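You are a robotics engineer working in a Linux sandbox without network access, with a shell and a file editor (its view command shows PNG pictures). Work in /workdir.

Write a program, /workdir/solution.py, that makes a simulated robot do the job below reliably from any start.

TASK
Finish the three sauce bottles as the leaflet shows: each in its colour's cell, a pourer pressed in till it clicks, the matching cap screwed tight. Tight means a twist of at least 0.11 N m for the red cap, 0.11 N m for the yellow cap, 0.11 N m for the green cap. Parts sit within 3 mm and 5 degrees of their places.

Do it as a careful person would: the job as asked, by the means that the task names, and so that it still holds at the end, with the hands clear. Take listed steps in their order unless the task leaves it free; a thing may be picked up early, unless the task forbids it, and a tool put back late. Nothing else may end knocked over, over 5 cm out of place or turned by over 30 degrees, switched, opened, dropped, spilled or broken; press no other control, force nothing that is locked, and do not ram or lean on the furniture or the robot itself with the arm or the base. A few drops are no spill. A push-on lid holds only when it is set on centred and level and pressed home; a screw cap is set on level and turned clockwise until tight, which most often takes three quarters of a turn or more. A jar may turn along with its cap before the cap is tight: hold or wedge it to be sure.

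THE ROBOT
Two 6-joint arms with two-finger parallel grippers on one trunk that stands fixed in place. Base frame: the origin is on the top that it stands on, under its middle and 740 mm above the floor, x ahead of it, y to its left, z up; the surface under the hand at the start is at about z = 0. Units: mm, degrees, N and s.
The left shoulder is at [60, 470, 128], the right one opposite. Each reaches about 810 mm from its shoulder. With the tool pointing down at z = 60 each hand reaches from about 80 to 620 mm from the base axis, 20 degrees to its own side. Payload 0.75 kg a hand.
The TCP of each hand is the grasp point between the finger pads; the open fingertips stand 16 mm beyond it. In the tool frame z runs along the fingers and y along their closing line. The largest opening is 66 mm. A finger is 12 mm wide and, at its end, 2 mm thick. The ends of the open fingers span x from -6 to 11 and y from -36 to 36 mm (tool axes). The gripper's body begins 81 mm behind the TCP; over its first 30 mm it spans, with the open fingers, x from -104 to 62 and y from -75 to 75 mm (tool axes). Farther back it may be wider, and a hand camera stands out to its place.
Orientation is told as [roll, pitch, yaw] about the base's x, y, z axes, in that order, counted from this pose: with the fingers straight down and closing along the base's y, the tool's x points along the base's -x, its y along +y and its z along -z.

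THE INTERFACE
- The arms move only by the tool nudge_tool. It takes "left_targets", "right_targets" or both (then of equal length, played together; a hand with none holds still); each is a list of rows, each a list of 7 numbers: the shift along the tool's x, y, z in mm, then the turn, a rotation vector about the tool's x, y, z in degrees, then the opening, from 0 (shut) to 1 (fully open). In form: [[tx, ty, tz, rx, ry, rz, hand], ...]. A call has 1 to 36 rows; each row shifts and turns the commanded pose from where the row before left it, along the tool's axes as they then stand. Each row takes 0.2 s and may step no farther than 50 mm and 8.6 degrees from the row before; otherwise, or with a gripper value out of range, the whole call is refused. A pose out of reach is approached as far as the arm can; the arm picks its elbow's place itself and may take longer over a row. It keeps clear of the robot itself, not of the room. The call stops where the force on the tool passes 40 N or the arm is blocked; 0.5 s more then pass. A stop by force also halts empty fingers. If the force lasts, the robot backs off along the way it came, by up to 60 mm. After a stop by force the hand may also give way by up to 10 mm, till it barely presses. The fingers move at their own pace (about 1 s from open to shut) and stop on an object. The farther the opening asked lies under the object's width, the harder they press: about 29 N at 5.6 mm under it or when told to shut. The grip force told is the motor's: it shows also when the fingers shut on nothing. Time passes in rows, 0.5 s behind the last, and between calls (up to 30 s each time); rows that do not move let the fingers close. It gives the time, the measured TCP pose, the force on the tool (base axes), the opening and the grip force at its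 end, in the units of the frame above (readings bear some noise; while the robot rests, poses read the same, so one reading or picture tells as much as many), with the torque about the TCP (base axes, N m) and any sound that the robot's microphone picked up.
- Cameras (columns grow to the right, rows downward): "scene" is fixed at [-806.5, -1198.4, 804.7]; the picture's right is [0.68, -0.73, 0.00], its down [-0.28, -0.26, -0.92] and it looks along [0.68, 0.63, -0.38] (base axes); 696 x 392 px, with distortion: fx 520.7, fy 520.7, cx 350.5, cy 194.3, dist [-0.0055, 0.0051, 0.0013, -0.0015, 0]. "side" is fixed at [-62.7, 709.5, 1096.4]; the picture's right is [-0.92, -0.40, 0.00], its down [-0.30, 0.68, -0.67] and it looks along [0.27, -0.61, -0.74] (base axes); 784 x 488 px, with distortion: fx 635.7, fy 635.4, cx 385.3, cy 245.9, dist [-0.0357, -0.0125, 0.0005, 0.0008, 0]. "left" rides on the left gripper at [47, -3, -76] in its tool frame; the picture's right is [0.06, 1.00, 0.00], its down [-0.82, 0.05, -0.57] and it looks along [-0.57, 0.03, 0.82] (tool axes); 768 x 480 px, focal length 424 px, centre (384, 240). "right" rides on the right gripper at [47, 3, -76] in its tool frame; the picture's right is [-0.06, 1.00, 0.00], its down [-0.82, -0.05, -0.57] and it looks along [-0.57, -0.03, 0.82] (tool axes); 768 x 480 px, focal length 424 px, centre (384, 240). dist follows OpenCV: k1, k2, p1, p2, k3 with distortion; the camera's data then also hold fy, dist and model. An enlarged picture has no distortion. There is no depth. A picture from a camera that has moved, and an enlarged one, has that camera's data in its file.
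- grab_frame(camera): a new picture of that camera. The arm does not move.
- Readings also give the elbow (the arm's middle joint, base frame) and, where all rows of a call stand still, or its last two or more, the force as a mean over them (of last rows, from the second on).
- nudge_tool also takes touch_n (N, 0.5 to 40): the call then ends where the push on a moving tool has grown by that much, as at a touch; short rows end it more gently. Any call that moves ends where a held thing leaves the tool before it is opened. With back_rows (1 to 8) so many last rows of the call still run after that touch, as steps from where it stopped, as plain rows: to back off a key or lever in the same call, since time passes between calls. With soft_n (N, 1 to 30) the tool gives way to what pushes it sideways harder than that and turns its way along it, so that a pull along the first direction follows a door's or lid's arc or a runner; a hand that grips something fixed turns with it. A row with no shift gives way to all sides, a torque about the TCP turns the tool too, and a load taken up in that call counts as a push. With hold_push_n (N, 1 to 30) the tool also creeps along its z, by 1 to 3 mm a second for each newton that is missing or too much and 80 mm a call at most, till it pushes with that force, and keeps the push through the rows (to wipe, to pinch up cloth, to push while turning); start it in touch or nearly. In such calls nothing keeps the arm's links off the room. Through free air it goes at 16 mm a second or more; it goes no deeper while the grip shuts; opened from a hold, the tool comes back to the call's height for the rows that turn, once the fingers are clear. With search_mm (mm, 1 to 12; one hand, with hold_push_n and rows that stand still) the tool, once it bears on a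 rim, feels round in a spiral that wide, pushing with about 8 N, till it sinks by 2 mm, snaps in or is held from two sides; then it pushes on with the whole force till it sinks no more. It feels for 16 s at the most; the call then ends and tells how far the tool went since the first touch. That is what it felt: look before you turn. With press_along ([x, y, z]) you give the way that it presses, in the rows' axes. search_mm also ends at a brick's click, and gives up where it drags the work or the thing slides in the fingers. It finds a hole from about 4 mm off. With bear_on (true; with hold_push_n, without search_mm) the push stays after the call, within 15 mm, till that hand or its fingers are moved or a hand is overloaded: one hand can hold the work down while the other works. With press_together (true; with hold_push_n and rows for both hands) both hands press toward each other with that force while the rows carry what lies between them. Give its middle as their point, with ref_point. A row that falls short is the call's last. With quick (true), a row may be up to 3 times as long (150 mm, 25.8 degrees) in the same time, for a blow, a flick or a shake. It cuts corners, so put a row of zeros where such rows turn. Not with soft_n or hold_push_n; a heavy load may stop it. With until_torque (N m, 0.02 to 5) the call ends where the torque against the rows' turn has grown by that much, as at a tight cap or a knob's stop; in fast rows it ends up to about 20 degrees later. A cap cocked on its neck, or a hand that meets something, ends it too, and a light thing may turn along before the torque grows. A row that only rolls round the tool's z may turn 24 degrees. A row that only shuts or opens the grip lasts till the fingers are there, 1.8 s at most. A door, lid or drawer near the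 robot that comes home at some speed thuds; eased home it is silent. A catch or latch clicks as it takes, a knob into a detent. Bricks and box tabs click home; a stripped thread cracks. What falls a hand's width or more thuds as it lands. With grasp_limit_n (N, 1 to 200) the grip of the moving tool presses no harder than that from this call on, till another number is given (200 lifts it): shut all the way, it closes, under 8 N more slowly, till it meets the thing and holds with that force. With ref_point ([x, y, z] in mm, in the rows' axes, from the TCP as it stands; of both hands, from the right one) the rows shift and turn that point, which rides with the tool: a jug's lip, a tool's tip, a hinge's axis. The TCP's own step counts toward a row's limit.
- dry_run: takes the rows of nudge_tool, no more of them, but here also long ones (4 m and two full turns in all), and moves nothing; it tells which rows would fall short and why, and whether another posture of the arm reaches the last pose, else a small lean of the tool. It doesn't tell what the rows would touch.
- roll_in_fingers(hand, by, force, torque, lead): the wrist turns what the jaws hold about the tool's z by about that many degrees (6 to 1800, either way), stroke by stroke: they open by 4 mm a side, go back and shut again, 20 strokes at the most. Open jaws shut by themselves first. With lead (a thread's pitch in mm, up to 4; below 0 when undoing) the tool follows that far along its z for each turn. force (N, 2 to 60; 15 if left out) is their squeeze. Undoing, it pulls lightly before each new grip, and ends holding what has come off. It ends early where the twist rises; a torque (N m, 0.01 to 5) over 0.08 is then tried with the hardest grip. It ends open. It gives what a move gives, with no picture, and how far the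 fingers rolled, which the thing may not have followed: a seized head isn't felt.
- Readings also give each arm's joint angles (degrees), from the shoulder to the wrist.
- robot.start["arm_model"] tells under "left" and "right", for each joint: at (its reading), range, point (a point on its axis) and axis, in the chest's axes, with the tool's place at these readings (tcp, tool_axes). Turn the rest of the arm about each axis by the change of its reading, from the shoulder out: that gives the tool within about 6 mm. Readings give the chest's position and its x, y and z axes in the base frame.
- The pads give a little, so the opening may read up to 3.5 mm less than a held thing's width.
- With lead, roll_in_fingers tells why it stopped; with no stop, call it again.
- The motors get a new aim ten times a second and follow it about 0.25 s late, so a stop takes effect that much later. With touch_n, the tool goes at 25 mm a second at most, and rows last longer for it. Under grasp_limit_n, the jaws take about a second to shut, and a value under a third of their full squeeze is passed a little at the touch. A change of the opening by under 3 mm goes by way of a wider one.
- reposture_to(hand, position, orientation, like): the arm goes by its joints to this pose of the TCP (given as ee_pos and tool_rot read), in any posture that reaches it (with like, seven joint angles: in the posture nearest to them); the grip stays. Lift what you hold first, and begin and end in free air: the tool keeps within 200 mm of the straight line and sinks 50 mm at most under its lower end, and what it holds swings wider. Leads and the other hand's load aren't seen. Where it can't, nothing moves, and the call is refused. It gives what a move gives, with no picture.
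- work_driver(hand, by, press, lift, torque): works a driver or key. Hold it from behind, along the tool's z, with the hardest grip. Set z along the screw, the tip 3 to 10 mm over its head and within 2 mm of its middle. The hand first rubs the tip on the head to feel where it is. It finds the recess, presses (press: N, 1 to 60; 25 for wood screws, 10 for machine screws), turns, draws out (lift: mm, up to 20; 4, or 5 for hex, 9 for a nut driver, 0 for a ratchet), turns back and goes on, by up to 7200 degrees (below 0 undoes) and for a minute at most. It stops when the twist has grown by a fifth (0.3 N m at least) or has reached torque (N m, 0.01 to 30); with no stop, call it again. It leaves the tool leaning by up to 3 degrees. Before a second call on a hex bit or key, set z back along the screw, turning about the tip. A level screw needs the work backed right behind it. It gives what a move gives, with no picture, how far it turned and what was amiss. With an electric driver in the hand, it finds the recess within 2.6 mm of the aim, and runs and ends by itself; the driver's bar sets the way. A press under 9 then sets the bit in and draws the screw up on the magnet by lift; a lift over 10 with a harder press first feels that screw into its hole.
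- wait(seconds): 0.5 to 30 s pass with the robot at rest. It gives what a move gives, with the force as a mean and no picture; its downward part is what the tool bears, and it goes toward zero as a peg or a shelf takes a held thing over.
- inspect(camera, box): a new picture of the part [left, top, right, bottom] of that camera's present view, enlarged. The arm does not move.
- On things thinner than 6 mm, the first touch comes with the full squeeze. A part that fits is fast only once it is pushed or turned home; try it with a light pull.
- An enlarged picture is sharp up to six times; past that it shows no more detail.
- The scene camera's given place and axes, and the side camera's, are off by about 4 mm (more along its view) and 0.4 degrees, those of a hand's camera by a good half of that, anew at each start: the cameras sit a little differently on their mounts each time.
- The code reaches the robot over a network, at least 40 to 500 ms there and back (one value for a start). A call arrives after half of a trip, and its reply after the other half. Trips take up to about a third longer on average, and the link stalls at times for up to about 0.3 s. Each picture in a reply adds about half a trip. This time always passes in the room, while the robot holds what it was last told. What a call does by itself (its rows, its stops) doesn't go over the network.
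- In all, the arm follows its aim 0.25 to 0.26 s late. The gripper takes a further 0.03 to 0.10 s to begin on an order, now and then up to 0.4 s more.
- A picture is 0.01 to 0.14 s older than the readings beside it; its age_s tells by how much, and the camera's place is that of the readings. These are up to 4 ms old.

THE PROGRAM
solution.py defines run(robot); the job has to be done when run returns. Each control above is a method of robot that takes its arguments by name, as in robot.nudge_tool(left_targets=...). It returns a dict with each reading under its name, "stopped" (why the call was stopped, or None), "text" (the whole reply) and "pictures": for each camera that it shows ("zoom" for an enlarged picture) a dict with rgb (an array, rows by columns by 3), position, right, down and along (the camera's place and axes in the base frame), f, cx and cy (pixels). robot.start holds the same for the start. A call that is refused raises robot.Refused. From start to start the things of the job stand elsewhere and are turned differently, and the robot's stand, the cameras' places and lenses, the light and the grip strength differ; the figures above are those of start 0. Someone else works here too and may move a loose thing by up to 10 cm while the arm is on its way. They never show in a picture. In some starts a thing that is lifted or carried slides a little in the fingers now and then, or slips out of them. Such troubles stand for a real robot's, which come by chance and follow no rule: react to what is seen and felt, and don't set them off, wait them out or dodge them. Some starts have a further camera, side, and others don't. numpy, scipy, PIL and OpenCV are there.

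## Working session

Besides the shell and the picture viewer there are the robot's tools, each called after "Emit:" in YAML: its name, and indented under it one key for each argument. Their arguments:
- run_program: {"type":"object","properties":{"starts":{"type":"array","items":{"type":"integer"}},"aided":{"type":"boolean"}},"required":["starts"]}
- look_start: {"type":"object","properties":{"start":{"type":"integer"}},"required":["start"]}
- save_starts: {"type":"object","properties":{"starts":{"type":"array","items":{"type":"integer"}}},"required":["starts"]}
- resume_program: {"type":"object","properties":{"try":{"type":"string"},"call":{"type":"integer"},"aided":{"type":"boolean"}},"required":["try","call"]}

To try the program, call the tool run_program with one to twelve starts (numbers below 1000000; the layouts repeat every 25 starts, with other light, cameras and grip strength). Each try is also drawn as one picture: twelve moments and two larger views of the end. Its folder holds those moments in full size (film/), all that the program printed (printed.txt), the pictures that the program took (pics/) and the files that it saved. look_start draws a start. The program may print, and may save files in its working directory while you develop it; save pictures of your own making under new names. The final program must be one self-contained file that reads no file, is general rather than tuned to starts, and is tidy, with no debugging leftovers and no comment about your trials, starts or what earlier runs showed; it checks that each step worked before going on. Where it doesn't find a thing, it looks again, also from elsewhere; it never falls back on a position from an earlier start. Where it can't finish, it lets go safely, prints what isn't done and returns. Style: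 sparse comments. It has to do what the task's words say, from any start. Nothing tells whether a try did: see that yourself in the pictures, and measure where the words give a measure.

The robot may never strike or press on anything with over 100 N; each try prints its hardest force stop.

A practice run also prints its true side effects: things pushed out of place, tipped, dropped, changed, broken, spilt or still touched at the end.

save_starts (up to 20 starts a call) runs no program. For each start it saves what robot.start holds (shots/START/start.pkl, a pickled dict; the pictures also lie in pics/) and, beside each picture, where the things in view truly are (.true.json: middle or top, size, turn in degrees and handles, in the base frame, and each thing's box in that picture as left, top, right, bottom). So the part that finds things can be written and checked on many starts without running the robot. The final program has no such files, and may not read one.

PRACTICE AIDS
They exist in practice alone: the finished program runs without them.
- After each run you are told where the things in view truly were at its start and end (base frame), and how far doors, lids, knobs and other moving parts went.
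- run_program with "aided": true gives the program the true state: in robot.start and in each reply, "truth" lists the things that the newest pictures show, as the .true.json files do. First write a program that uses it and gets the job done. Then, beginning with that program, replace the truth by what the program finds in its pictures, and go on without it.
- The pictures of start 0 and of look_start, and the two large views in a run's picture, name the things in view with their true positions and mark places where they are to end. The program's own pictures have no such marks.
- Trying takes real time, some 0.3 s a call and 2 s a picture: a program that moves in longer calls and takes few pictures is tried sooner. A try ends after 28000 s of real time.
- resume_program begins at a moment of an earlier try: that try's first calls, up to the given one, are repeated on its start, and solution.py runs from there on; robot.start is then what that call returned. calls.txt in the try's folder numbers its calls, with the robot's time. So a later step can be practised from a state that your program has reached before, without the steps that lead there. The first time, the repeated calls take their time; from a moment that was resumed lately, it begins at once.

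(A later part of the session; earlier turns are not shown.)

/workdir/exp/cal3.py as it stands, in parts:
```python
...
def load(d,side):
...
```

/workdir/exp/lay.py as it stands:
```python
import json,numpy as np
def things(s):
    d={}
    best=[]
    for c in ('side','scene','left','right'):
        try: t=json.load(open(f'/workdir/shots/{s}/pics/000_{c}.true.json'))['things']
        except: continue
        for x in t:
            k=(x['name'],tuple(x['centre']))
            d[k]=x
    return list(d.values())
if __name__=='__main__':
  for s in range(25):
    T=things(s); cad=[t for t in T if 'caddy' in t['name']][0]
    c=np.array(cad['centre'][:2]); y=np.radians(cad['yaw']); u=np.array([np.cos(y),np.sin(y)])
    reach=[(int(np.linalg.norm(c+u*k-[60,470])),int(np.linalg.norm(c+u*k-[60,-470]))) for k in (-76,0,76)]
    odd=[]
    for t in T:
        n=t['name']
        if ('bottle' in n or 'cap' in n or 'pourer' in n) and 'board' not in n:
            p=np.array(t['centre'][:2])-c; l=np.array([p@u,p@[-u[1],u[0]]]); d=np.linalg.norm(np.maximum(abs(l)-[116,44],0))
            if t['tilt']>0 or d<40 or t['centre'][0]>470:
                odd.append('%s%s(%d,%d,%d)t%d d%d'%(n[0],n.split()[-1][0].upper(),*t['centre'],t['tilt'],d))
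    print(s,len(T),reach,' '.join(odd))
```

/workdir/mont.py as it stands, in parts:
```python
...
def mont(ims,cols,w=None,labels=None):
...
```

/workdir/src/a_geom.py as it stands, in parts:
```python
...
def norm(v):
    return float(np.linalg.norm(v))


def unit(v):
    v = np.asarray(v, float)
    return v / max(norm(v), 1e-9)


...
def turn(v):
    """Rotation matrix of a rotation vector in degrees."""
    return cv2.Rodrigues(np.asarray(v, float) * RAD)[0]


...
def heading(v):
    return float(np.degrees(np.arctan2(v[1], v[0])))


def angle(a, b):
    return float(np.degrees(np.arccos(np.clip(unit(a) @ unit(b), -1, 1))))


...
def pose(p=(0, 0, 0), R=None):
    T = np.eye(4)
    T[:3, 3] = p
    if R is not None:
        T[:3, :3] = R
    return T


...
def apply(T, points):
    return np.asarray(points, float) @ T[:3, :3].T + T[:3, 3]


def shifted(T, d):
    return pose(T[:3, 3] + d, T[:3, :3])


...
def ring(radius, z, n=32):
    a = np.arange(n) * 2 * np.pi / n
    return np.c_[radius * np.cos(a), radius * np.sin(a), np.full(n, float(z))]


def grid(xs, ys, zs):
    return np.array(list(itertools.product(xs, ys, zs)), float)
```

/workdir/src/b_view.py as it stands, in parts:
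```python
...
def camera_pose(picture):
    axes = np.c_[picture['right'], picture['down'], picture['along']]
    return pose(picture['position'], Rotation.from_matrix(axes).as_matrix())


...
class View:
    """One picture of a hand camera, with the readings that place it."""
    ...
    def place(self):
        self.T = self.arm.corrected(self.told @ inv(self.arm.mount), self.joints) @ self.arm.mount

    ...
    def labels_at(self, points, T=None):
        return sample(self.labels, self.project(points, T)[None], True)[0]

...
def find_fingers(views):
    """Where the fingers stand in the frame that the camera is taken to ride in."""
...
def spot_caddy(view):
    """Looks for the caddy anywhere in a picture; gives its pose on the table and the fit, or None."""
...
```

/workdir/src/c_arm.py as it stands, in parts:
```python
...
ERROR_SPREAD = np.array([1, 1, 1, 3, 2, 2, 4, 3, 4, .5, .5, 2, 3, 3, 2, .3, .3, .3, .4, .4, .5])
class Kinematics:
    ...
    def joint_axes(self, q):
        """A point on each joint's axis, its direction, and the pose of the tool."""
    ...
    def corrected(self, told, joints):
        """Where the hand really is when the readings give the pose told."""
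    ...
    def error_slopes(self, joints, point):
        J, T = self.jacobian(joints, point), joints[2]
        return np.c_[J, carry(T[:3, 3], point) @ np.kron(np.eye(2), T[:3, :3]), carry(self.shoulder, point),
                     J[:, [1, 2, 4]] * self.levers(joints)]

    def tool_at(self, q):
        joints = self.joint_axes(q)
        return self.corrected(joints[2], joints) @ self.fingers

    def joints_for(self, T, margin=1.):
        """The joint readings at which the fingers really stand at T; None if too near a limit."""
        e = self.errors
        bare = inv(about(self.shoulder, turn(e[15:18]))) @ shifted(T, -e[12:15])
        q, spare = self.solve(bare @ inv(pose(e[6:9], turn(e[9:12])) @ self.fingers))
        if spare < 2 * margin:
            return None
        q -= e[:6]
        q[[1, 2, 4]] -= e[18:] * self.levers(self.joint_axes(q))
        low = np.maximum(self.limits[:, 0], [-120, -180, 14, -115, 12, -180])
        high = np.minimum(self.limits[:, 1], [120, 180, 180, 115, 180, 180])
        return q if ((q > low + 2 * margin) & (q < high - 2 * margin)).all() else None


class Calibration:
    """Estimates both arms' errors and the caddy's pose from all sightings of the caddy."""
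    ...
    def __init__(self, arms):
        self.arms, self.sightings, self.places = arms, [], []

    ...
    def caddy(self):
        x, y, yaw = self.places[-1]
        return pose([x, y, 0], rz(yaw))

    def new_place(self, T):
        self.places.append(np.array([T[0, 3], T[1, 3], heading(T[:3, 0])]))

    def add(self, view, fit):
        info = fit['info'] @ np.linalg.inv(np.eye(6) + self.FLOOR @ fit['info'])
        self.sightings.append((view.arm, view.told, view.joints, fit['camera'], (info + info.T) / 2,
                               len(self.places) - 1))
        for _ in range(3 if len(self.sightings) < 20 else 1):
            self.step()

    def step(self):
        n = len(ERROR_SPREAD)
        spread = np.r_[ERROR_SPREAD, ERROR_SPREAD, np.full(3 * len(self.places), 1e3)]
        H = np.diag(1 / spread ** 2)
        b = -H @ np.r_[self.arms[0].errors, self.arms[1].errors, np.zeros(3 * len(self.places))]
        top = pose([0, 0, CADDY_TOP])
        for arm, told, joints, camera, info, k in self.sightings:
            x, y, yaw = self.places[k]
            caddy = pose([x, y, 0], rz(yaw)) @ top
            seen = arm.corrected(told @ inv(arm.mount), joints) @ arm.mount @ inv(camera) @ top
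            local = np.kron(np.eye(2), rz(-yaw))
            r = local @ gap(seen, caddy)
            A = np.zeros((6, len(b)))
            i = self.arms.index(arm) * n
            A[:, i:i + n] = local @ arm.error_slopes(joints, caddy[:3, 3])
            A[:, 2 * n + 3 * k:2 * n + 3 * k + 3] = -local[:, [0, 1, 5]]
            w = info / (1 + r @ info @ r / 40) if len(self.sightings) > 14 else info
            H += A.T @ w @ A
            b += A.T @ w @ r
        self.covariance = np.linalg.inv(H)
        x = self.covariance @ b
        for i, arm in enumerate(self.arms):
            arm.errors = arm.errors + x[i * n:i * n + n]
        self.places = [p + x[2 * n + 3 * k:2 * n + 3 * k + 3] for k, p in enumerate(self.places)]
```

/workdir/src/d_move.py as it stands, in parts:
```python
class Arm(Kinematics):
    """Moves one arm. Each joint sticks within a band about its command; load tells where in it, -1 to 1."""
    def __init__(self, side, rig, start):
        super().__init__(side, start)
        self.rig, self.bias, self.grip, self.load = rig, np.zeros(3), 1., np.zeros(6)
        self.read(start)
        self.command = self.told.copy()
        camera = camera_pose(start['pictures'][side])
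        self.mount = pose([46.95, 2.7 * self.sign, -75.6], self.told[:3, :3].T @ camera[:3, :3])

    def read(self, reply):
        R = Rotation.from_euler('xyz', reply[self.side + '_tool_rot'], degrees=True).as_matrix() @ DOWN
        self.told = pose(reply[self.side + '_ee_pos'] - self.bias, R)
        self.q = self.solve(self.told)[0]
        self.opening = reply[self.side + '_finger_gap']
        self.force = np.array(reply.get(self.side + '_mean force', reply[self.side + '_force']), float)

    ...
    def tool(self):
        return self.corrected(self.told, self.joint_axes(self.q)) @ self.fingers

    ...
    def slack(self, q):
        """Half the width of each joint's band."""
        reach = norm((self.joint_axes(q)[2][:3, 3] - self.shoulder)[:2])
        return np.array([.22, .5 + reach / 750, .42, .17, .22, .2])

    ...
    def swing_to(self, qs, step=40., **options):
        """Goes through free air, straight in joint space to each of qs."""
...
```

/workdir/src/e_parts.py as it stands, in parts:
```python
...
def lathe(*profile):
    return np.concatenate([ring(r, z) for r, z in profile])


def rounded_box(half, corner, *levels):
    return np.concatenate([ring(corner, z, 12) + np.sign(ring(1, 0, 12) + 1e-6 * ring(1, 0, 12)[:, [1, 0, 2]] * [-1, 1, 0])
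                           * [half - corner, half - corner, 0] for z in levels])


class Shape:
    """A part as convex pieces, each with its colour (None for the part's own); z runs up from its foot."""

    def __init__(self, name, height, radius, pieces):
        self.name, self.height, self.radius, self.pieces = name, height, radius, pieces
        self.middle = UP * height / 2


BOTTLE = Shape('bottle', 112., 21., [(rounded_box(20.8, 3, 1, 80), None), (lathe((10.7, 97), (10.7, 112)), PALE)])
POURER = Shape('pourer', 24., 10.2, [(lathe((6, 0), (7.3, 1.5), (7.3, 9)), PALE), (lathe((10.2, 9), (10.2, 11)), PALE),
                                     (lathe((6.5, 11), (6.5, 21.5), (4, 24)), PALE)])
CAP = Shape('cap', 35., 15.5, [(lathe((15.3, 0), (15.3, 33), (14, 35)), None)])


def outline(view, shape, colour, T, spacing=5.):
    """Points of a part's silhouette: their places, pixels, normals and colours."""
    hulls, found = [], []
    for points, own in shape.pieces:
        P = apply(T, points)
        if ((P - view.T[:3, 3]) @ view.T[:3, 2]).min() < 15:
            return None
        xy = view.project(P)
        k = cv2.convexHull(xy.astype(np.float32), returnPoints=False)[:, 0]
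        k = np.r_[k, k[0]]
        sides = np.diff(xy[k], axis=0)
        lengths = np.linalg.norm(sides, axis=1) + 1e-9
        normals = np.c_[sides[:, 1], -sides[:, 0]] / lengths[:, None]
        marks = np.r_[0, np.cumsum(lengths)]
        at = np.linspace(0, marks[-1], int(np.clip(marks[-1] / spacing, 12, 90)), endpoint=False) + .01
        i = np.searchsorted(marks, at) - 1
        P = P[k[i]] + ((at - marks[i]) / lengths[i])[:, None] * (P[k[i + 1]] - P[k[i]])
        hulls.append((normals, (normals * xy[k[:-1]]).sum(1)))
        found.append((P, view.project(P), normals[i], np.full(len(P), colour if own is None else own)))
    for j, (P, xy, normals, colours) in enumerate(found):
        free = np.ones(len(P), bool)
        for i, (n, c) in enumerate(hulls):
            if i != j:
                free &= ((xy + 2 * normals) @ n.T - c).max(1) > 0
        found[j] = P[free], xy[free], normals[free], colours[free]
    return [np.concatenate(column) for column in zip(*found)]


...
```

```bash
cd /workdir; cat mont.py; python3 - <<'E'
import pickle,cv2,numpy as np,sys
sys.path.insert(0,'.')
from mont import mont
for r in ('004_start11','004_start21','004_start3','005_start0','006_start4','008_start4'):
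    d=pickle.load(open('runs/%s/log.pkl'%r,'rb')); print(r,len(d[0]),[v['tag'] for v in d[0]])
E
```

```text
import cv2,numpy as np,sys
def mont(ims,cols,w=None,labels=None):
    w=w or max(i.shape[1] for i in ims)
    ims=[cv2.resize(i,(w,int(i.shape[0]*w/i.shape[1])),interpolation=cv2.INTER_AREA if i.shape[1]>w else cv2.INTER_CUBIC) for i in ims]
    h=max(i.shape[0] for i in ims)
    rows=(len(ims)+cols-1)//cols
    out=np.zeros((rows*h,cols*w,3),np.uint8)
    for k,i in enumerate(ims):
        r,c=divmod(k,cols); out[r*h:r*h+i.shape[0],c*w:(c+1)*w]=i
        if labels: cv2.putText(out,str(labels[k]),(c*w+4,r*h+16),0,0.55,(0,255,255),2)
    return out
if __name__=='__main__':
    o,cols,w=sys.argv[1],int(sys.argv[2]),int(sys.argv[3])
    fs=sys.argv[4:]
    cv2.imwrite(o,mont([cv2.imread(f) for f in fs],cols,w,[f[-26:-4] for f in fs]))
004_start11 46 ['start', 'start', 'rand', 'rand', 'rand', 'rand', 'rand', 'rand', 'rand', 'rand', 'rand', 'rand', 'rand', 'rand', 'rand', 'rand', 'rand', 'rand', 'rand', 'rand', 'rand', 'rand', 'rand', 'rand', 'rand', 'rand', 'rand', 'rand', 'rand', 'rand', 'rand', 'rand', 'rand', 'rand', 'rand', 'rand', 'rand', 'rand', 'rand', 'rand', 'rand', 'rand', 'rand', 'rand', 'rand', 'rand']
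004_start21 46 ['start', 'start', 'rand', 'rand', 'rand', 'rand', 'rand', 'rand', 'rand', 'rand', 'rand', 'rand', 'rand', 'rand', 'rand', 'rand', 'rand', 'rand', 'rand', 'rand', 'rand', 'rand', 'rand', 'rand', 'rand', 'rand', 'rand', 'rand', 'rand', 'rand', 'rand', 'rand', 'rand', 'rand', 'rand', 'rand', 'rand', 'rand', 'rand', 'rand', 'rand', 'rand', 'rand', 'rand', 'rand', 'rand']
004_start3 46 ['start', 'start', 'rand', 'rand', 'rand', 'rand', 'rand', 'rand', 'rand', 'rand', 'rand', 'rand', 'rand', 'rand', 'rand', 'rand', 'rand', 'rand', 'rand', 'rand', 'rand', 'rand', 'rand', 'rand', 'rand', 'rand', 'rand', 'rand', 'rand', 'rand', 'rand', 'rand', 'rand', 'rand', 'rand', 'rand', 'rand', 'rand', 'rand', 'rand', 'rand', 'rand', 'rand', 'rand', 'rand', 'rand']
005_start0 41 ['start', 'start', 'cal', 'cal', 'cal', 'cal', 'cal', 'cal', 'cal', 'cal', 'cal', 'cal', 'cal', 'cal', 'fingers', 'fingers', 'fingers', 'fingers', 'fingers', 'fingers', 'fingers', 'fingers', 'fingers', 'fingers', 'gripper', 'gripper', 'gripper', 'lying pourer', 'lying pourer zoom', 'lying pourer', 'lying pourer zoom', 'cap', 'cap zoom', 'lying bottle', 'lying bottle zoom', 'lying bottle', 'lying bottle zoom', 'bottle', 'bottle zoom', 'bottle', 'bottle zoom']
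006_start4 35 ['cal', 'cal', 'cal', 'cal', 'cal', 'cal', 'cal', 'cal', 'cal', 'cal', 'cal', 'cal', 'bottle', 'bottle', 'bottle', 'bottle held', 'bottle held', 'incell', 'incell', 'incell', 'pourer', 'pourer', 'pourer held', 'pourer held', 'seated', 'seated', 'seated', 'cap', 'cap', 'cap', 'cap held', 'cap held', 'screwed', 'screwed', 'screwed']
008_start4 33 ['cal', 'cal', 'cal', 'cal', 'cal', 'cal', 'cal', 'cal', 'cal', 'cal', 'cal', 'cal', 'bottle', 'bottle', 'bottle', 'bottle held', 'bottle held', 'incell', 'incell', 'incell', 'pourer', 'pourer', 'pourer', 'pourer held', 'pourer held', 'seated', 'seated', 'seated', 'cap', 'cap', 'cap', 'cap held', 'cap held']
```

```bash
cd /workdir; python3 - <<'E'
import pickle,cv2,numpy as np,sys
sys.path.insert(0,'.')
from mont import mont
d=pickle.load(open('runs/005_start0/log.pkl','rb'))[0]
ims=[cv2.imdecode(d[i]['png'],1) for i in (3,9,27,31,33,35)]
cv2.imwrite('v/a.jpg',mont(ims,2,768))
E
python3 exp/lay.py; ls -la --time-style=full-iso runs/008_start4/solution.py runs/008_start4/out.txt runs/008_start4/z034_bottle.jpg runs/008_start4/film.png runs/007_start4/film.png
```

```text
0 14 [(561, 618), (517, 577), (481, 543)] yB(513,222,56)t0 d152 gB(192,73,21)t90 d31 wP(452,-410,9)t109 d402 wP(400,-39,12)t0 d31 gC(314,-196,22)t21 d186
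1 14 [(436, 664), (390, 638), (354, 621)] wP(426,-237,11)t69 d328 gC(362,-25,15)t90 d113
2 14 [(524, 483), (589, 409), (657, 335)] yC(268,-270,15)t90 d56
3 13 [(477, 609), (542, 542), (609, 477)] gB(188,345,21)t90 d249 wP(312,-385,9)t109 d269
4 13 [(528, 557), (520, 501), (523, 451)] wP(283,-142,22)t4 d87 gC(515,-191,18)t0 d223
5 14 [(645, 466), (611, 426), (585, 397)] yB(385,390,21)t90 d453 wP(325,-21,12)t0 d39 gC(506,-307,18)t0 d193
6 14 [(370, 711), (430, 640), (493, 571)] rB(355,512,28)t90 d276
7 13 [(535, 528), (604, 463), (674, 401)] rB(417,51,21)t90 d64 gB(364,310,21)t90 d274 wP(381,-59,12)t0 d27 gC(436,-223,15)t90 d86
8 14 [(538, 601), (498, 562), (468, 531)] gB(390,292,21)t90 d208 wP(385,-43,12)t0 d37
9 13 [(437, 593), (497, 518), (562, 443)] yB(541,317,21)t90 d299 gB(312,382,28)t90 d259 gC(237,-145,18)t0 d39
10 14 [(615, 531), (551, 592), (491, 656)] gB(516,288,56)t0 d170
11 13 [(449, 618), (514, 550), (582, 483)] gB(213,154,21)t90 d55 wP(378,81,12)t0 d24
12 13 [(590, 527), (663, 480), (737, 442)] wP(468,-388,11)t69 d174
13 14 [(419, 569), (493, 526), (567, 491)] yB(550,209,21)t90 d304 wP(508,-305,12)t0 d293 rC(419,-181,15)t90 d140
14 14 [(449, 618), (514, 550), (582, 483)] rB(345,158,54)t48 d22 yB(332,397,28)t90 d261 wP(383,35,12)t0 d29
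15 13 [(754, 398), (695, 461), (639, 527)] rB(317,-15,21)t90 d52
16 14 [(479, 494), (441, 563), (414, 633)] wP(262,-245,9)t109 d205
17 14 [(600, 423), (602, 483), (614, 547)] 
18 14 [(585, 552), (522, 615), (463, 680)] yB(372,385,21)t90 d213 wP(303,16,12)t0 d32 yC(474,-268,18)t0 d214
19 15 [(506, 463), (547, 469), (595, 488)] yB(420,37,21)t90 d78 rC(302,-226,16)t90 d121 wP(459,-415,12)t4 d318 wP(482,-375,12)t0 d289
20 14 [(659, 391), (587, 453), (516, 520)] 
21 13 [(523, 556), (591, 492), (660, 432)] yB(390,343,21)t90 d283
22 13 [(465, 610), (529, 541), (596, 475)] gB(142,310,21)t90 d228 yC(385,-354,15)t90 d245
23 13 [(449, 618), (514, 550), (582, 483)] wP(396,-341,9)t109 d248
24 14 [(676, 422), (602, 473), (529, 530)] gB(417,58,21)t90 d76 wP(492,-383,12)t0 d229
-rw-r--r-- 1 agent agent 1340447 1970-01-01 00:00:00.000000000 +0000 runs/007_start4/film.png
-rw-r--r-- 1 agent agent 1308000 1970-01-01 00:00:00.000000000 +0000 runs/008_start4/film.png
-rw-r--r-- 1 agent agent    8035 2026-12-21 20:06:37.355909929 +0000 runs/008_start4/out.txt
-rw-r--r-- 1 agent agent   39066 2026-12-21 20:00:33.615433397 +0000 runs/008_start4/solution.py
-rw-r--r-- 1 agent agent  847527 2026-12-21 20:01:58.435900765 +0000 runs/008_start4/z034_bottle.jpg
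```

View /workdir/v/a.jpg

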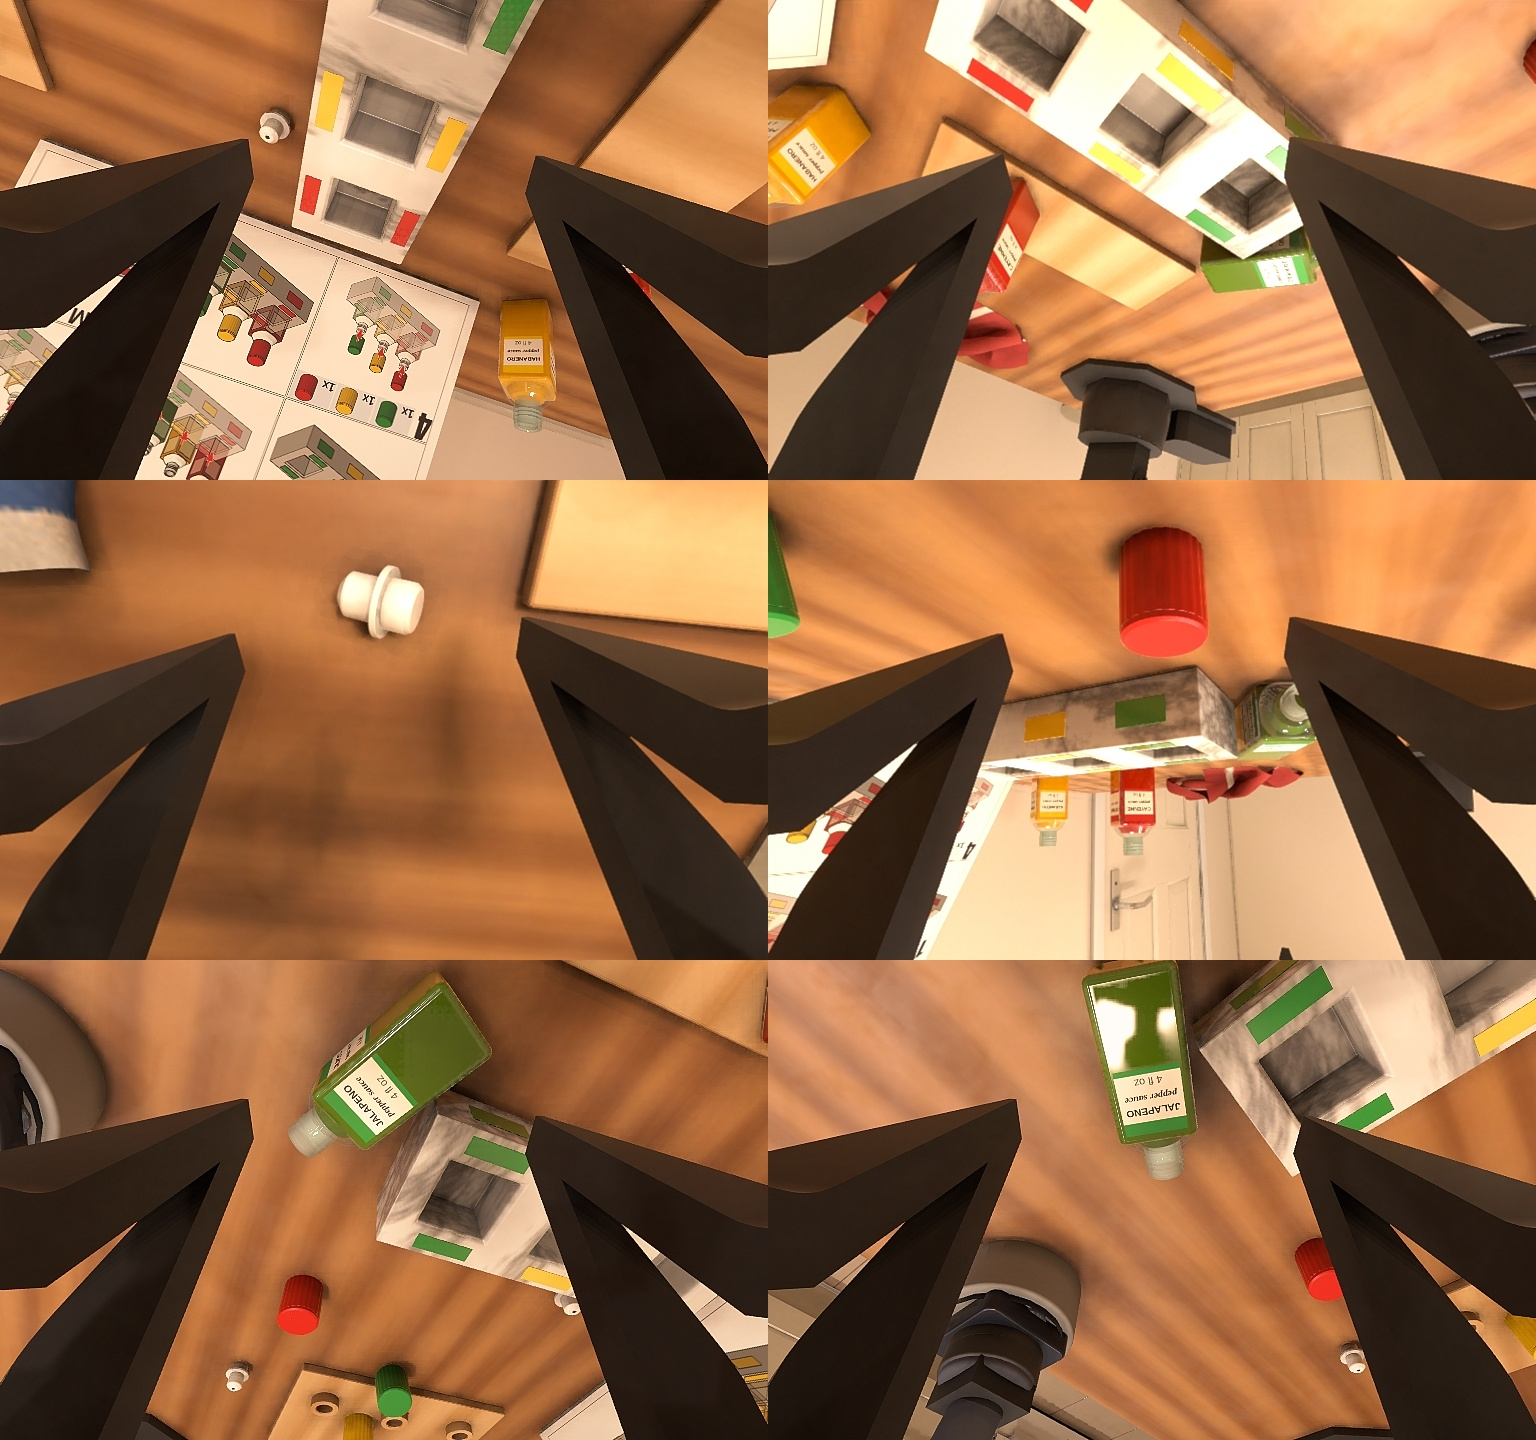

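```bash
cd /workdir; df -h . | tail -1; ls runs/008_start4/pics | head -5; du -sh runs/008_start4 runs/008_start4/pics; python3 - <<'E'
import pickle,sys,time,numpy as np
sys.path.insert(0,'exp')
s=pickle.load(open('shots/4/start.pkl','rb')); print(s['arm_model']['left']['range'])
from lay import things
import collections
P=collections.defaultdict(list)
for k in range(25):
    for t in things(k): P[t['name']].append(t['centre']+[t['yaw']]+t['size'])
np.set_printoptions(suppress=True,linewidth=200)
for n,v in P.items(): v=np.array(v); print(n,len(v),v.min(0),v.max(0))
E
```

```text
/dev/vda        252G  1.9G   80G   3% /
000_left.json
000_left.png
000_right.json
000_right.png
000_scene.json
41M	runs/008_start4
[[-175.0, 175.0], [-104.0, 70.0], [0.0, 0.0], [2.0, 178.0], [-175.0, 175.0], [-105.0, 126.0], [-175.0, 175.0]]Traceback (most recent call last):
  File "<stdin>", line 8, in <module>
KeyError: 'yaw'
```

```bash
cd /workdir; ls runs/008_start4/pics | sed -n 7,14p; python3 - <<'E'
import pickle,sys,time,numpy as np
sys.path.insert(0,'exp')
from lay import things
import collections
P=collections.defaultdict(list)
for k in range(25):
    for t in things(k): P[t['name']].append(t['centre']+[t.get('yaw',0)]+t.get('size',[0,0,0]))
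np.set_printoptions(suppress=True,linewidth=200)
for n,v in P.items(): v=np.array(v); print(n,len(v),v.min(0),v.max(0))
E
```

```text
000_side.json
000_side.png
005_left.json
005_left.png
007_left.json
007_left.png
010_left.json
010_left.png
marble caddy 25 [ 226. -144.   23. -179.  232.   88.   46.] [386. 136.  23. 178. 232.  88.  46.]
red sauce bottle 25 [ 183.  -36.   21. -136.   42.   42.  112.] [430. 512.  66. 178.  42.  42. 112.]
yellow sauce bottle 25 [ 182.   37.   21. -180.   42.   42.  112.] [550. 397.  66. 175.  42.  42. 112.]
green sauce bottle 25 [ 142.  -34.   21. -179.   42.   42.  112.] [516. 382.  66. 160.  42.  42. 112.]
white pourer 75 [ 163. -459.    9. -179.   20.   20.   24.] [508. 116.  22. 176.  20.  20.  24.]
red cap 25 [ 175. -473.   15. -163.   31.   31.   35.] [468. -25.  28. 154.  31.  31.  35.]
yellow cap 25 [ 159. -457.   15. -166.   31.   31.   35.] [474. 125.  28. 173.  31.  31.  35.]
green cap 25 [ 175. -351.   15. -170.   31.   31.   35.] [515. 127.  28. 170.  31.  31.  35.]
cap board 25 [ 318. -390.   10. -102.  150.  220.   20.] [ 361. -137.   10.  -73.  150.  220.   20.]
bottle board 25 [321. 110.   5. -95. 100. 240.  10.] [431. 421.   5. -74. 100. 240.  10.]
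pepper sauce leaflet 21 [ 569. -143.  133.  -94.  420.  193.  265.] [613. 135. 133. -85. 420. 193. 265.]
blue dish cloth 14 [ 331. -672.   19.    0.    0.    0.    0.] [ 331. -422.   19.    0.    0.    0.    0.]
red napkin 6 [351. 409.  13.   0.   0.   0.   0.] [351. 559.  13.   0.   0.   0.   0.]
```

```bash
cd /workdir; cat > src/f_room.py <<'E'
# ---------------------------------------------------------------- the room

def finger_points():
    levels = [-57, -48, -38, -29, -21, -14, -7, 0, 6, 11, 16]
    sections = zip(levels, np.interp(levels, [-50, -38, -20, 0, 16], [-28, -22, -15, -7, -1.5]),
                   np.interp(levels, [-50, -38, -20, 0, 16], [28, 22, 17, 12, 9]),
                   np.interp(levels, [-48, -40, -20, 0, 16], [45, 27, 18, 9, 2]))
    return np.array([(x, y, z, 0) for z, a, b, thick in sections for x in (a, (a + b) / 2, b) for y in (0, thick)])


FINGER = finger_points()
# Balls (x, y, z, radius) that cover the rail, the two cameras and the wrist.
PALM = np.array([(x, y, -88, 19) for x in (-23, 17) for y in (-63, -32, 0, 32, 63)] +
                [(51, -12, -82, 15), (51, 12, -82, 15), (-96, 0, -116, 30), (-62, 0, -116, 30)] +
                [(0, 0, z, 43) for z in (-130, -165, -200)], float)
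LEAFLET_LEAN, CLOTH_TOP = 26., 50.


def hand_balls(opening):
    finger = FINGER + [0, opening / 2, 0, 0]
    return np.concatenate([finger, finger * [1, -1, 1, 1], PALM])


def solid_distance(points, T, half):
    """Signed distance to a box (three half sizes) or to a cylinder (radius and half height)."""
    local = abs((points - T[:3, 3]) @ T[:3, :3])
    if len(half) == 2:
        local = np.stack([np.hypot(local[..., 0], local[..., 1]), local[..., 2]], -1)
    local -= half
    return np.linalg.norm(np.maximum(local, 0), axis=-1) + np.minimum(local.max(-1), 0)


class Room:
    """What is known to stand on the table."""

    def __init__(self):
        self.caddy, self.leaflet, self.cloth = None, None, None
        self.parts = [Part(self, shape, colour) for shape in (BOTTLE, CAP) for colour in COLOURS]
        self.parts += [Part(self, POURER, PALE) for _ in COLOURS]

    def solids(self, skip=()):
        """The leaflet's frame has its origin amid its foot line and x pointing away from the robot."""
        foot, width = (pose([465, 0, 0]), 370) if self.leaflet is None else (self.leaflet, 214)
        found = [(pose([0, 0, 350]), (58, 350)),
                 (foot @ pose(R=ry(LEAFLET_LEAN)) @ pose([60, 0, 130]), (64, width, 172))]
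        if self.caddy is not None:
            found.append((self.caddy @ pose(UP * CADDY_TOP / 2), (*CADDY_HALF, CADDY_TOP / 2)))
        for part in self.parts:
            if part.T is not None and part not in skip:
                found += part.shape.solids_at(part.T)
        return found

    def distance(self, points, skip=(), cloth=False):
        """From each point to the nearest thing other than the table."""
        d = np.min([solid_distance(points, T, half) for T, half in self.solids(skip)], axis=0)
        if cloth and self.cloth is not None:
            d = np.minimum(d, np.maximum(map_at(self.cloth, points), points[..., 2] - CLOTH_TOP) + 8)
        return d

    def clearance(self, arm, qs, opening=None, skip=(), cloth=False):
        """How near hand, forearm and load come to anything at each set of joint angles."""
        balls = hand_balls(arm.opening if opening is None else opening)
        if arm.held:
            load = arm.held.shape.balls
            balls = np.r_[balls, np.c_[apply(arm.hold, load[:, :3]), load[:, 3]]]
        points = []
        for q in qs:
            joints = arm.joint_axes(q)
            forearm = np.linspace(joints[0][2], joints[0][3], 6)[1:5]
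            points.append(np.r_[apply(arm.corrected(joints[2], joints) @ arm.fingers, balls[:, :3]), forearm])
        points = np.array(points)
        d = np.minimum(self.distance(points, (*skip, arm.held), cloth), points[..., 2])
        return (d - np.r_[balls[:, 3], np.full(4, 40)]).min(1)

    def leeway(self, arm, qs):
        """By how much a way through joint angles keeps its distance; less is asked of it near its ends."""
        path = [qs[0]]
        for a, b in zip(qs, qs[1:]):
            n = int(abs((b - a) / [2.5, 2.5, 3, 7, 7, 12]).max()) + 1
            path += [a + (b - a) * (k + 1) / n for k in range(n)]
        tips = np.array([arm.joint_axes(q)[2][:3, 3] for q in path])
        d = self.clearance(arm, path, cloth=True)
        asked = np.minimum(d[0] + .15 * np.linalg.norm(tips - tips[0], axis=1),
                           d[-1] + .15 * np.linalg.norm(tips - tips[-1], axis=1))
        return (d - np.minimum(asked, 24) + 2).min()

    def route(self, arm, goal):
        """Joint angles that lead to goal by the lowest clear way, or None."""
        best = -10, None
        for first, last in ((0, 0), (0, 50), (50, 0), (50, 50), (110, 0), (0, 110), (110, 110), (180, 60),
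                            (60, 180), (180, 180), (260, 260)):
            vias = [raised(arm, arm.q, first), raised(arm, goal, last), goal]
            vias = [q for q in vias if q is not None]
            leeway = self.leeway(arm, [arm.q] + vias)
            if leeway >= 0:
                return vias
            best = max(best, (leeway, vias), key=lambda pair: pair[0])
        return best[1]


def raised(arm, q, height):
    """Joint angles with the hand that much higher, drawn in as far as it must be."""
    T = arm.tool_at(q)
    inward = unit((arm.shoulder - T[:3, 3]) * [1, 1, 0])
    for back in (0, .15, .3, .5, .8) if height else ():
        q = arm.joints_for(shifted(T, (UP + inward * back) * height))
        if q is not None:
            return q
    return None


ATTITUDES = [rz(yaw) @ ry(-tilt) @ rx(roll) @ DOWN for yaw in range(-150, 151, 30)
             for tilt in (-15, 0, 18) for roll in (-20, 0, 20)]
SIGHT = unit([-.4, 0, .92])


def outlooks(arm, point, distance):
    """The reachable postures that show a point from that far, each with its line of sight."""
    facing = rz(heading(point - arm.shoulder))
    for R in ATTITUDES:
        R = facing @ R
        q = arm.joints_for(pose(point - R @ (SIGHT * distance + arm.mount[:3, 3]), R), 3)
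        if q is not None:
            yield q, R @ SIGHT


def travel(a, b):
    return abs((a - b) * [1, 1, 1, .6, .6, .4]).max()


E
python3 - <<'E'
import re
s=open('/workdir/src/c_arm.py').read()
s=s.replace("low = np.maximum(self.limits[:, 0], [-120, -180, 14, -115, 12, -180])\n        high = np.minimum(self.limits[:, 1], [120, 180, 180, 115, 180, 180])",
"low = np.maximum(self.limits[:, 0], [-120, -180, 14, -115, 12, -180])\n        high = np.minimum(self.limits[:, 1], [120, 180, 162, 115, 180, 180])")
s=s.replace("self.arms, self.sightings, self.places = arms, [], []","self.arms, self.sightings, self.places, self.guesses = arms, [], [], []")
s=s.replace('''    def new_place(self, T):
        self.places.append(np.array([T[0, 3], T[1, 3], heading(T[:3, 0])]))
''','''    def new_place(self, T, doubt=500.):
        """From now on the caddy stands within about doubt of T."""
        if self.places and (not self.sightings or self.sightings[-1][-1] < len(self.places) - 1):
            self.places.pop()
            doubt = max(doubt, self.guesses.pop()[1][0])
        self.places.append(np.array([T[0, 3], T[1, 3], heading(T[:3, 0])]))
        self.guesses.append((self.places[-1], np.array([doubt, doubt, doubt / 2])))

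    def gain(self, arm, q):
        """How much a sighting at these joint angles would tell."""
        n, i = len(ERROR_SPREAD), self.arms.index(arm)
        A = np.zeros((6, len(self.covariance)))
        A[:, i * n:i * n + n] = arm.error_slopes(arm.joint_axes(q), self.caddy[:3, 3])
        A[[0, 1, 5], [-3, -2, -1]] = -1
        return np.linalg.slogdet(A @ self.covariance @ A.T + 4 * self.FLOOR)[1]
''')
s=s.replace('''        spread = np.r_[ERROR_SPREAD, ERROR_SPREAD, np.full(3 * len(self.places), 1e3)]
        H = np.diag(1 / spread ** 2)
        b = -H @ np.r_[self.arms[0].errors, self.arms[1].errors, np.zeros(3 * len(self.places))]
''','''        guesses, doubts = zip(*self.guesses)
        H = np.diag(1 / np.r_[ERROR_SPREAD, ERROR_SPREAD, np.ravel(doubts)] ** 2)
        b = -H @ np.r_[self.arms[0].errors, self.arms[1].errors, np.ravel(self.places) - np.ravel(guesses)]
''')
open('/workdir/src/c_arm.py','w').write(s)
s=open('/workdir/src/d_move.py').read()
s=s.replace("        self.read(start)\n","        self.held, self.hold = None, None\n        self.read(start)\n")
s=s.replace("np.array([.22, .5 + reach / 750, .42, .17, .22, .2])","np.array([.13, .5 + reach / 750, .4, .1, .2, .07])")
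open('/workdir/src/d_move.py','w').write(s)
s=open('/workdir/src/e_parts.py').read()
a=s.index('def rounded_box'); b=s.index('def outline')
s=s[:a]+'''def rounded_box(half, corner, *levels):
    rim = ring(1, 0, 16) @ rz(11.25).T
    return np.concatenate([rim * corner + np.sign(rim) * (half - corner) + UP * z for z in levels])


class Shape:
    """A kind of part, z up from its foot: convex pieces with their colours (None: its own), solids and balls."""

    def __init__(self, name, height, radius, pieces, solids, balls):
        self.name, self.height, self.radius, self.pieces, self.solids = name, height, radius, pieces, solids
        self.middle = UP * height / 2
        self.balls = np.array([(0, 0, z, r) for z, r in balls], float)

    def solids_at(self, T):
        return [(T @ pose(UP * z), half) for z, half in self.solids]


BOTTLE = Shape('bottle', 112., 21., [(rounded_box(20.8, 3, 1, 80), None), (lathe((10.7, 97), (10.7, 112)), PALE)],
               [(44, (21, 21, 44)), (100, (11.5, 12))], [(20, 29), (45, 29), (70, 29), (103, 14)])
POURER = Shape('pourer', 24., 10.2, [(lathe((6, 0), (7.3, 1.5), (7.3, 9)), PALE), (lathe((10.2, 9), (10.2, 11)), PALE),
                                     (lathe((6.5, 11), (6.5, 21.5), (4, 24)), PALE)],
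               [(12, (7, 12)), (10, (10.2, 1))], [(11, 12)])
CAP = Shape('cap', 35., 15.5, [(lathe((15.3, 0), (15.3, 33), (14, 35)), None)],
            [(17.5, (15.5, 17.5))], [(13, 18), (22, 18)])


class Part:
    """A loose part has its pose in the base frame, a fitted one its seat in the caddy's."""

    def __init__(self, room, shape, colour):
        self.room, self.shape, self.colour, self.loose, self.seat = room, shape, colour, None, None

    @property
    def T(self):
        return self.loose if self.seat is None else self.room.caddy @ self.seat

    @property
    def centre(self):
        return apply(self.T, self.shape.middle)

    def __str__(self):
        return f"{COLOURS.get(self.colour, 'white')} {self.shape.name}"


'''+s[b:]
open('/workdir/src/e_parts.py','w').write(s)
E
mkdir -p dev; cat > exp/s1.py <<'E'
import pickle,time
np.set_printoptions(linewidth=200,suppress=True,precision=2)
class X:
    def __init__(s,robot):
        s.robot=robot; s.arms=[Arm('left',s,robot.start),Arm('right',s,robot.start)]; s.cal=Calibration(s.arms); s.room=Room(); s.views=[]; s.txt=open('out.txt','w'); s.n=0; s.truth=[robot.start.get('truth')]
    def p(s,*a): print('%3d'%s.n,*a,file=s.txt,flush=True)
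    def call(s,name,**kw):
        r=getattr(s.robot,name)(**kw); s.n+=1
        for a in s.arms: a.read(r)
        if r['stopped']: s.p('  >>',r['stopped'],r['text'][:300])
        return r
    def go(s,a,q):
        r=s.room.route(a,q)
        if r is None: s.p('no route'); return False
        a.swing_to(r,rest=1,grip=66); return True
    def look(s,a,tag):
        v=a.look(); v.tag=tag; s.n+=1; v.n=s.n; s.views.append(v)
        f=spot_caddy(v)
        if f:
            if not s.cal.places: s.cal.new_place(f[0])
            e=gap(v.T@inv(f[1]['camera'])@pose([0,0,46]),s.cal.caddy@pose([0,0,46]))
            s.p('cal',a.side,tag,e,f[1]['count'],a.q)
            s.cal.add(v,f[1]); v.place(); s.room.caddy=s.cal.caddy
        else: s.p('none',a.side,tag,a.q)
        return v
    def pick(s,a,point,distance,score,floor):
        for _,q,sight in sorted(((-score(q,sight),q,sight) for q,sight in outlooks(a,point,distance)),key=lambda c:c[0]):
            if a.tool_at(q)[2,3]>floor and s.room.clearance(a,[q])[0]>30 and s.go(a,q): return sight
    def inspect(s,a,point,distance,count,tag,floor=170):
        seen=[]
        for k in range(count):
            sight=s.pick(a,point,distance,lambda q,sight:min([45]+[angle(sight,o) for o in seen])-.15*travel(q,a.q)-max(angle(sight,-UP)-28,0),floor)
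            if sight is None: s.p('no outlook'); continue
            seen.append(sight); s.look(a,tag)
    def park(s,a): s.go(a,a.joints_for(pose([230,-a.sign*430,280],DOWN)))
def run(robot):
    x=X(robot)
    for a in x.arms:
        v=View(robot.start['pictures'][a.side],a); v.tag='start'; v.n=0; x.views.append(v)
        if abs(a.tool[1,3])<250: x.park(a)
    for a in x.arms:
        for p in ((330,430),(210,170),(420,170)):
            x.inspect(a,np.array([p[0],-a.sign*p[1],0.]),400,3,'survey')
        a.fingers=find_fingers([v for v in x.views if v.arm is a])
        if x.cal.places:
            for k in range(5):
                if x.pick(a,x.cal.caddy[:3,3]+UP*46,(300,250)[k%2],lambda q,sight:x.cal.gain(a,q)-.02*travel(q,a.q),170) is not None: x.look(a,'cal')
        x.park(a)
    out=[]
    for v in x.views:
        v.place(); out.append(dict(tag=v.tag,n=v.n,side=v.arm.side,T=v.T,f=v.f,centre=v.centre,opening=v.opening,tool=v.tool))
    pickle.dump((out,x.cal.caddy,[(a.errors,a.fingers) for a in x.arms]),open('log.pkl','wb'))
    x.p('caddy',x.cal.places,x.call('wait',seconds=.5)['clock'])
E
cat src/*.py exp/s1.py > solution.py
cat > exp/sim.py <<'E'
"""kinematic stand-in for the robot"""
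import pickle,numpy as np
def fake(M,s=4):
    st=pickle.load(open(f'/workdir/shots/{s}/start.pkl','rb'))
    class R:
        start=st
        def __init__(r):
            r.T={k:M.pose(st[k+'_ee_pos'],M.Rotation.from_euler('xyz',st[k+'_tool_rot'],degrees=True).as_matrix()@M.DOWN) for k in('left','right')}
            r.mount={k:M.inv(r.T[k])@M.camera_pose(st['pictures'][k]) for k in r.T}; r.clock=0; r.gap={'left':66,'right':66}
        def reply(r):
            d=dict(st); d['clock']=r.clock
            for k,T in r.T.items():
                d[k+'_ee_pos']=T[:3,3].copy(); d[k+'_tool_rot']=M.Rotation.from_matrix(T[:3,:3]@M.DOWN).as_euler('xyz',degrees=True); d[k+'_finger_gap']=r.gap[k]
            return d
        def nudge_tool(r,**kw):
            for k in r.T:
                for row in kw.get(k+'_targets',[]): r.T[k]=r.T[k]@M.pose(row[:3],M.turn(row[3:6])); r.clock+=.2; r.gap[k]=row[6]*66
            r.clock+=.7
            return r.reply()
        def wait(r,seconds): return r.reply()
        def grab_frame(r,camera):
            C=r.T[camera]@r.mount[camera]; p=dict(st['pictures'][camera]); p.update(position=C[:3,3],right=C[:3,0],down=C[:3,1],along=C[:3,2],rgb=np.full((480,768,3),(190,120,70),np.uint8)); return dict(pictures={camera:p})
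    return R()
E
cat > exp/cov.py <<'E'
import sys,time; sys.path[:0]=['/workdir','/workdir/exp']
import solution as M, numpy as np, cv2, sim
M.map_at=None
r=sim.fake(M); x=M.X(r); t=time.time()
for a in x.arms:
    x.park(a)
    for p in ((330,430),(210,170),(420,170)):
        x.inspect(a,np.array([p[0],-a.sign*p[1],0.]),400,3,'survey')
    x.park(a)
print(time.time()-t,r.clock)
G=M.grid(np.arange(600,40,-40),np.arange(600,-601,-40),[10])
seen=np.array([(v.labels_at(G)!=M.HIDDEN)&(np.linalg.norm(G-v.T[:3,3],axis=1)<650) for v in x.views])
print(seen.sum(0).reshape(14,-1))
for v in x.views: print(v.T[:3,3],v.T[:3,2])
E
OMP_NUM_THREADS=1 python3 exp/cov.py; cat out.txt | head -30
```

```text
2.337496519088745 66.80000000000034
[[1 2 2 2 2 3 3 4 3 3 3 4 5 4 5 4 5 4 5 4 3 3 4 4 3 3 2 2 2 2 1]
 [2 2 2 3 3 5 3 5 4 4 3 4 6 5 5 4 5 5 6 3 3 4 4 5 3 5 3 3 2 2 2]
 [2 3 2 3 3 5 6 5 4 5 5 6 6 5 4 6 4 5 6 6 5 5 4 5 6 5 3 3 2 3 2]
 [1 3 3 2 4 7 6 7 6 6 4 5 5 4 3 4 2 4 5 5 4 6 6 7 6 7 4 2 3 3 1]
 [2 2 3 3 7 9 9 7 6 5 5 5 7 5 5 4 5 5 7 5 5 5 6 7 9 9 7 3 3 3 2]
 [2 3 4 7 8 8 9 8 6 5 5 5 6 6 4 6 4 6 6 5 5 5 6 8 9 8 8 7 4 3 2]
 [2 3 5 8 8 8 8 7 5 6 6 6 6 5 5 4 5 5 6 6 6 6 5 7 8 8 8 8 5 3 2]
 [3 3 6 7 8 8 7 7 4 6 7 7 8 7 5 6 5 8 8 7 7 6 4 7 7 8 8 7 6 3 3]
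 [3 3 5 7 7 7 7 7 6 6 5 8 9 8 7 8 7 8 9 8 5 6 6 7 7 7 7 7 5 3 3]
 [3 5 5 6 6 7 7 6 5 5 5 8 8 9 7 6 7 9 8 8 5 5 5 6 7 7 6 6 5 5 3]
 [2 4 4 3 5 4 4 6 5 5 6 8 7 7 7 6 7 7 7 8 6 5 5 6 4 4 5 3 4 4 2]
 [3 3 3 3 4 3 4 3 4 5 6 6 7 7 4 4 4 7 7 6 6 5 5 3 4 3 4 3 3 3 3]
 [1 2 2 2 2 2 3 3 5 5 4 4 6 6 3 2 3 6 6 4 4 5 4 3 3 2 2 2 2 2 1]
 [1 2 2 2 2 2 4 3 4 5 5 4 3 2 1 2 1 2 3 4 5 4 4 3 4 2 2 2 2 2 1]]
[171.52 453.58 370.65] [ 0.58 -0.05 -0.81]
[478.34 415.85 362.37] [-0.45  0.21 -0.87]
[299.14 275.3  372.77] [ 0.07  0.56 -0.82]
[ 95.37 252.74 374.51] [ 0.42 -0.07 -0.9 ]
[338.85  93.78 363.34] [-0.31  0.39 -0.87]
[118.57  45.07 378.31] [ 0.3   0.47 -0.83]
[287.03 128.54 374.57] [ 0.3   0.31 -0.9 ]
[384.86 367.   336.46] [ 0.26 -0.56 -0.79]
[475.27 189.01 394.56] [-0.31 -0.15 -0.94]
[ 170.49 -452.95  369.4 ] [ 0.58  0.05 -0.81]
[ 478.71 -414.87  361.54] [-0.45 -0.22 -0.87]
[ 299.25 -274.71  372.05] [ 0.07 -0.56 -0.82]
[  94.63 -252.31  374.38] [ 0.42  0.06 -0.9 ]
[338.74 -93.27 363.2 ] [-0.31 -0.39 -0.87]
[118.5  -45.04 377.9 ] [ 0.3  -0.47 -0.83]
[ 287.72 -128.09  374.64] [ 0.3  -0.31 -0.9 ]
[ 384.01 -368.21  336.25] [ 0.26  0.56 -0.79]
[ 476.89 -190.08  394.58] [-0.31  0.15 -0.94]
  3 none left survey [ -7.49 -35.91 108.7    0.2  106.83   0.94]
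  5 none left survey [   4.21   15.44   62.69  -22.31  117.38 -112.72]
  7 none left survey [ -31.31  -13.53   91.47    0.2   100.56 -112.48]
  9 none left survey [-59.84 -35.77 112.82 -15.62  83.5  -89.96]
 11 none left survey [ -43.18   18.94   56.99  -25.58  110.23 -135.3 ]
 13 none left survey [ -77.94    8.09   65.49    0.2   104.72 -134.11]
 15 none left survey [ -53.1    -6.13   88.22    3.56   73.33 -136.64]
 17 none left survey [-14.21   9.33  73.77 -18.94 106.61  21.74]
 19 none left survey [-42.18  29.1   32.82  14.34 110.5  123.76]
 23 none right survey [  7.49 -35.99 108.82   0.2  106.79  -0.93]
 25 none right survey [ -4.16  15.45  62.71  22.12 117.34 112.77]
 27 none right survey [ 31.34 -13.51  91.5   -0.2  100.51 112.51]
 29 none right survey [ 59.93 -35.77 112.83  15.59  83.47  90.04]
 31 none right survey [ 43.2   18.96  56.97  25.58 110.23 135.31]
 33 none right survey [ 77.95   8.08  65.52  -0.2  104.7  134.11]
 35 none right survey [ 53.09  -6.09  88.17  -3.55  73.34 136.62]
 37 none right survey [ 14.17   9.26  73.88  18.93 106.59 -21.79]
 39 none right survey [  42.11   29.17   32.7   -14.33  110.53 -123.83]
```

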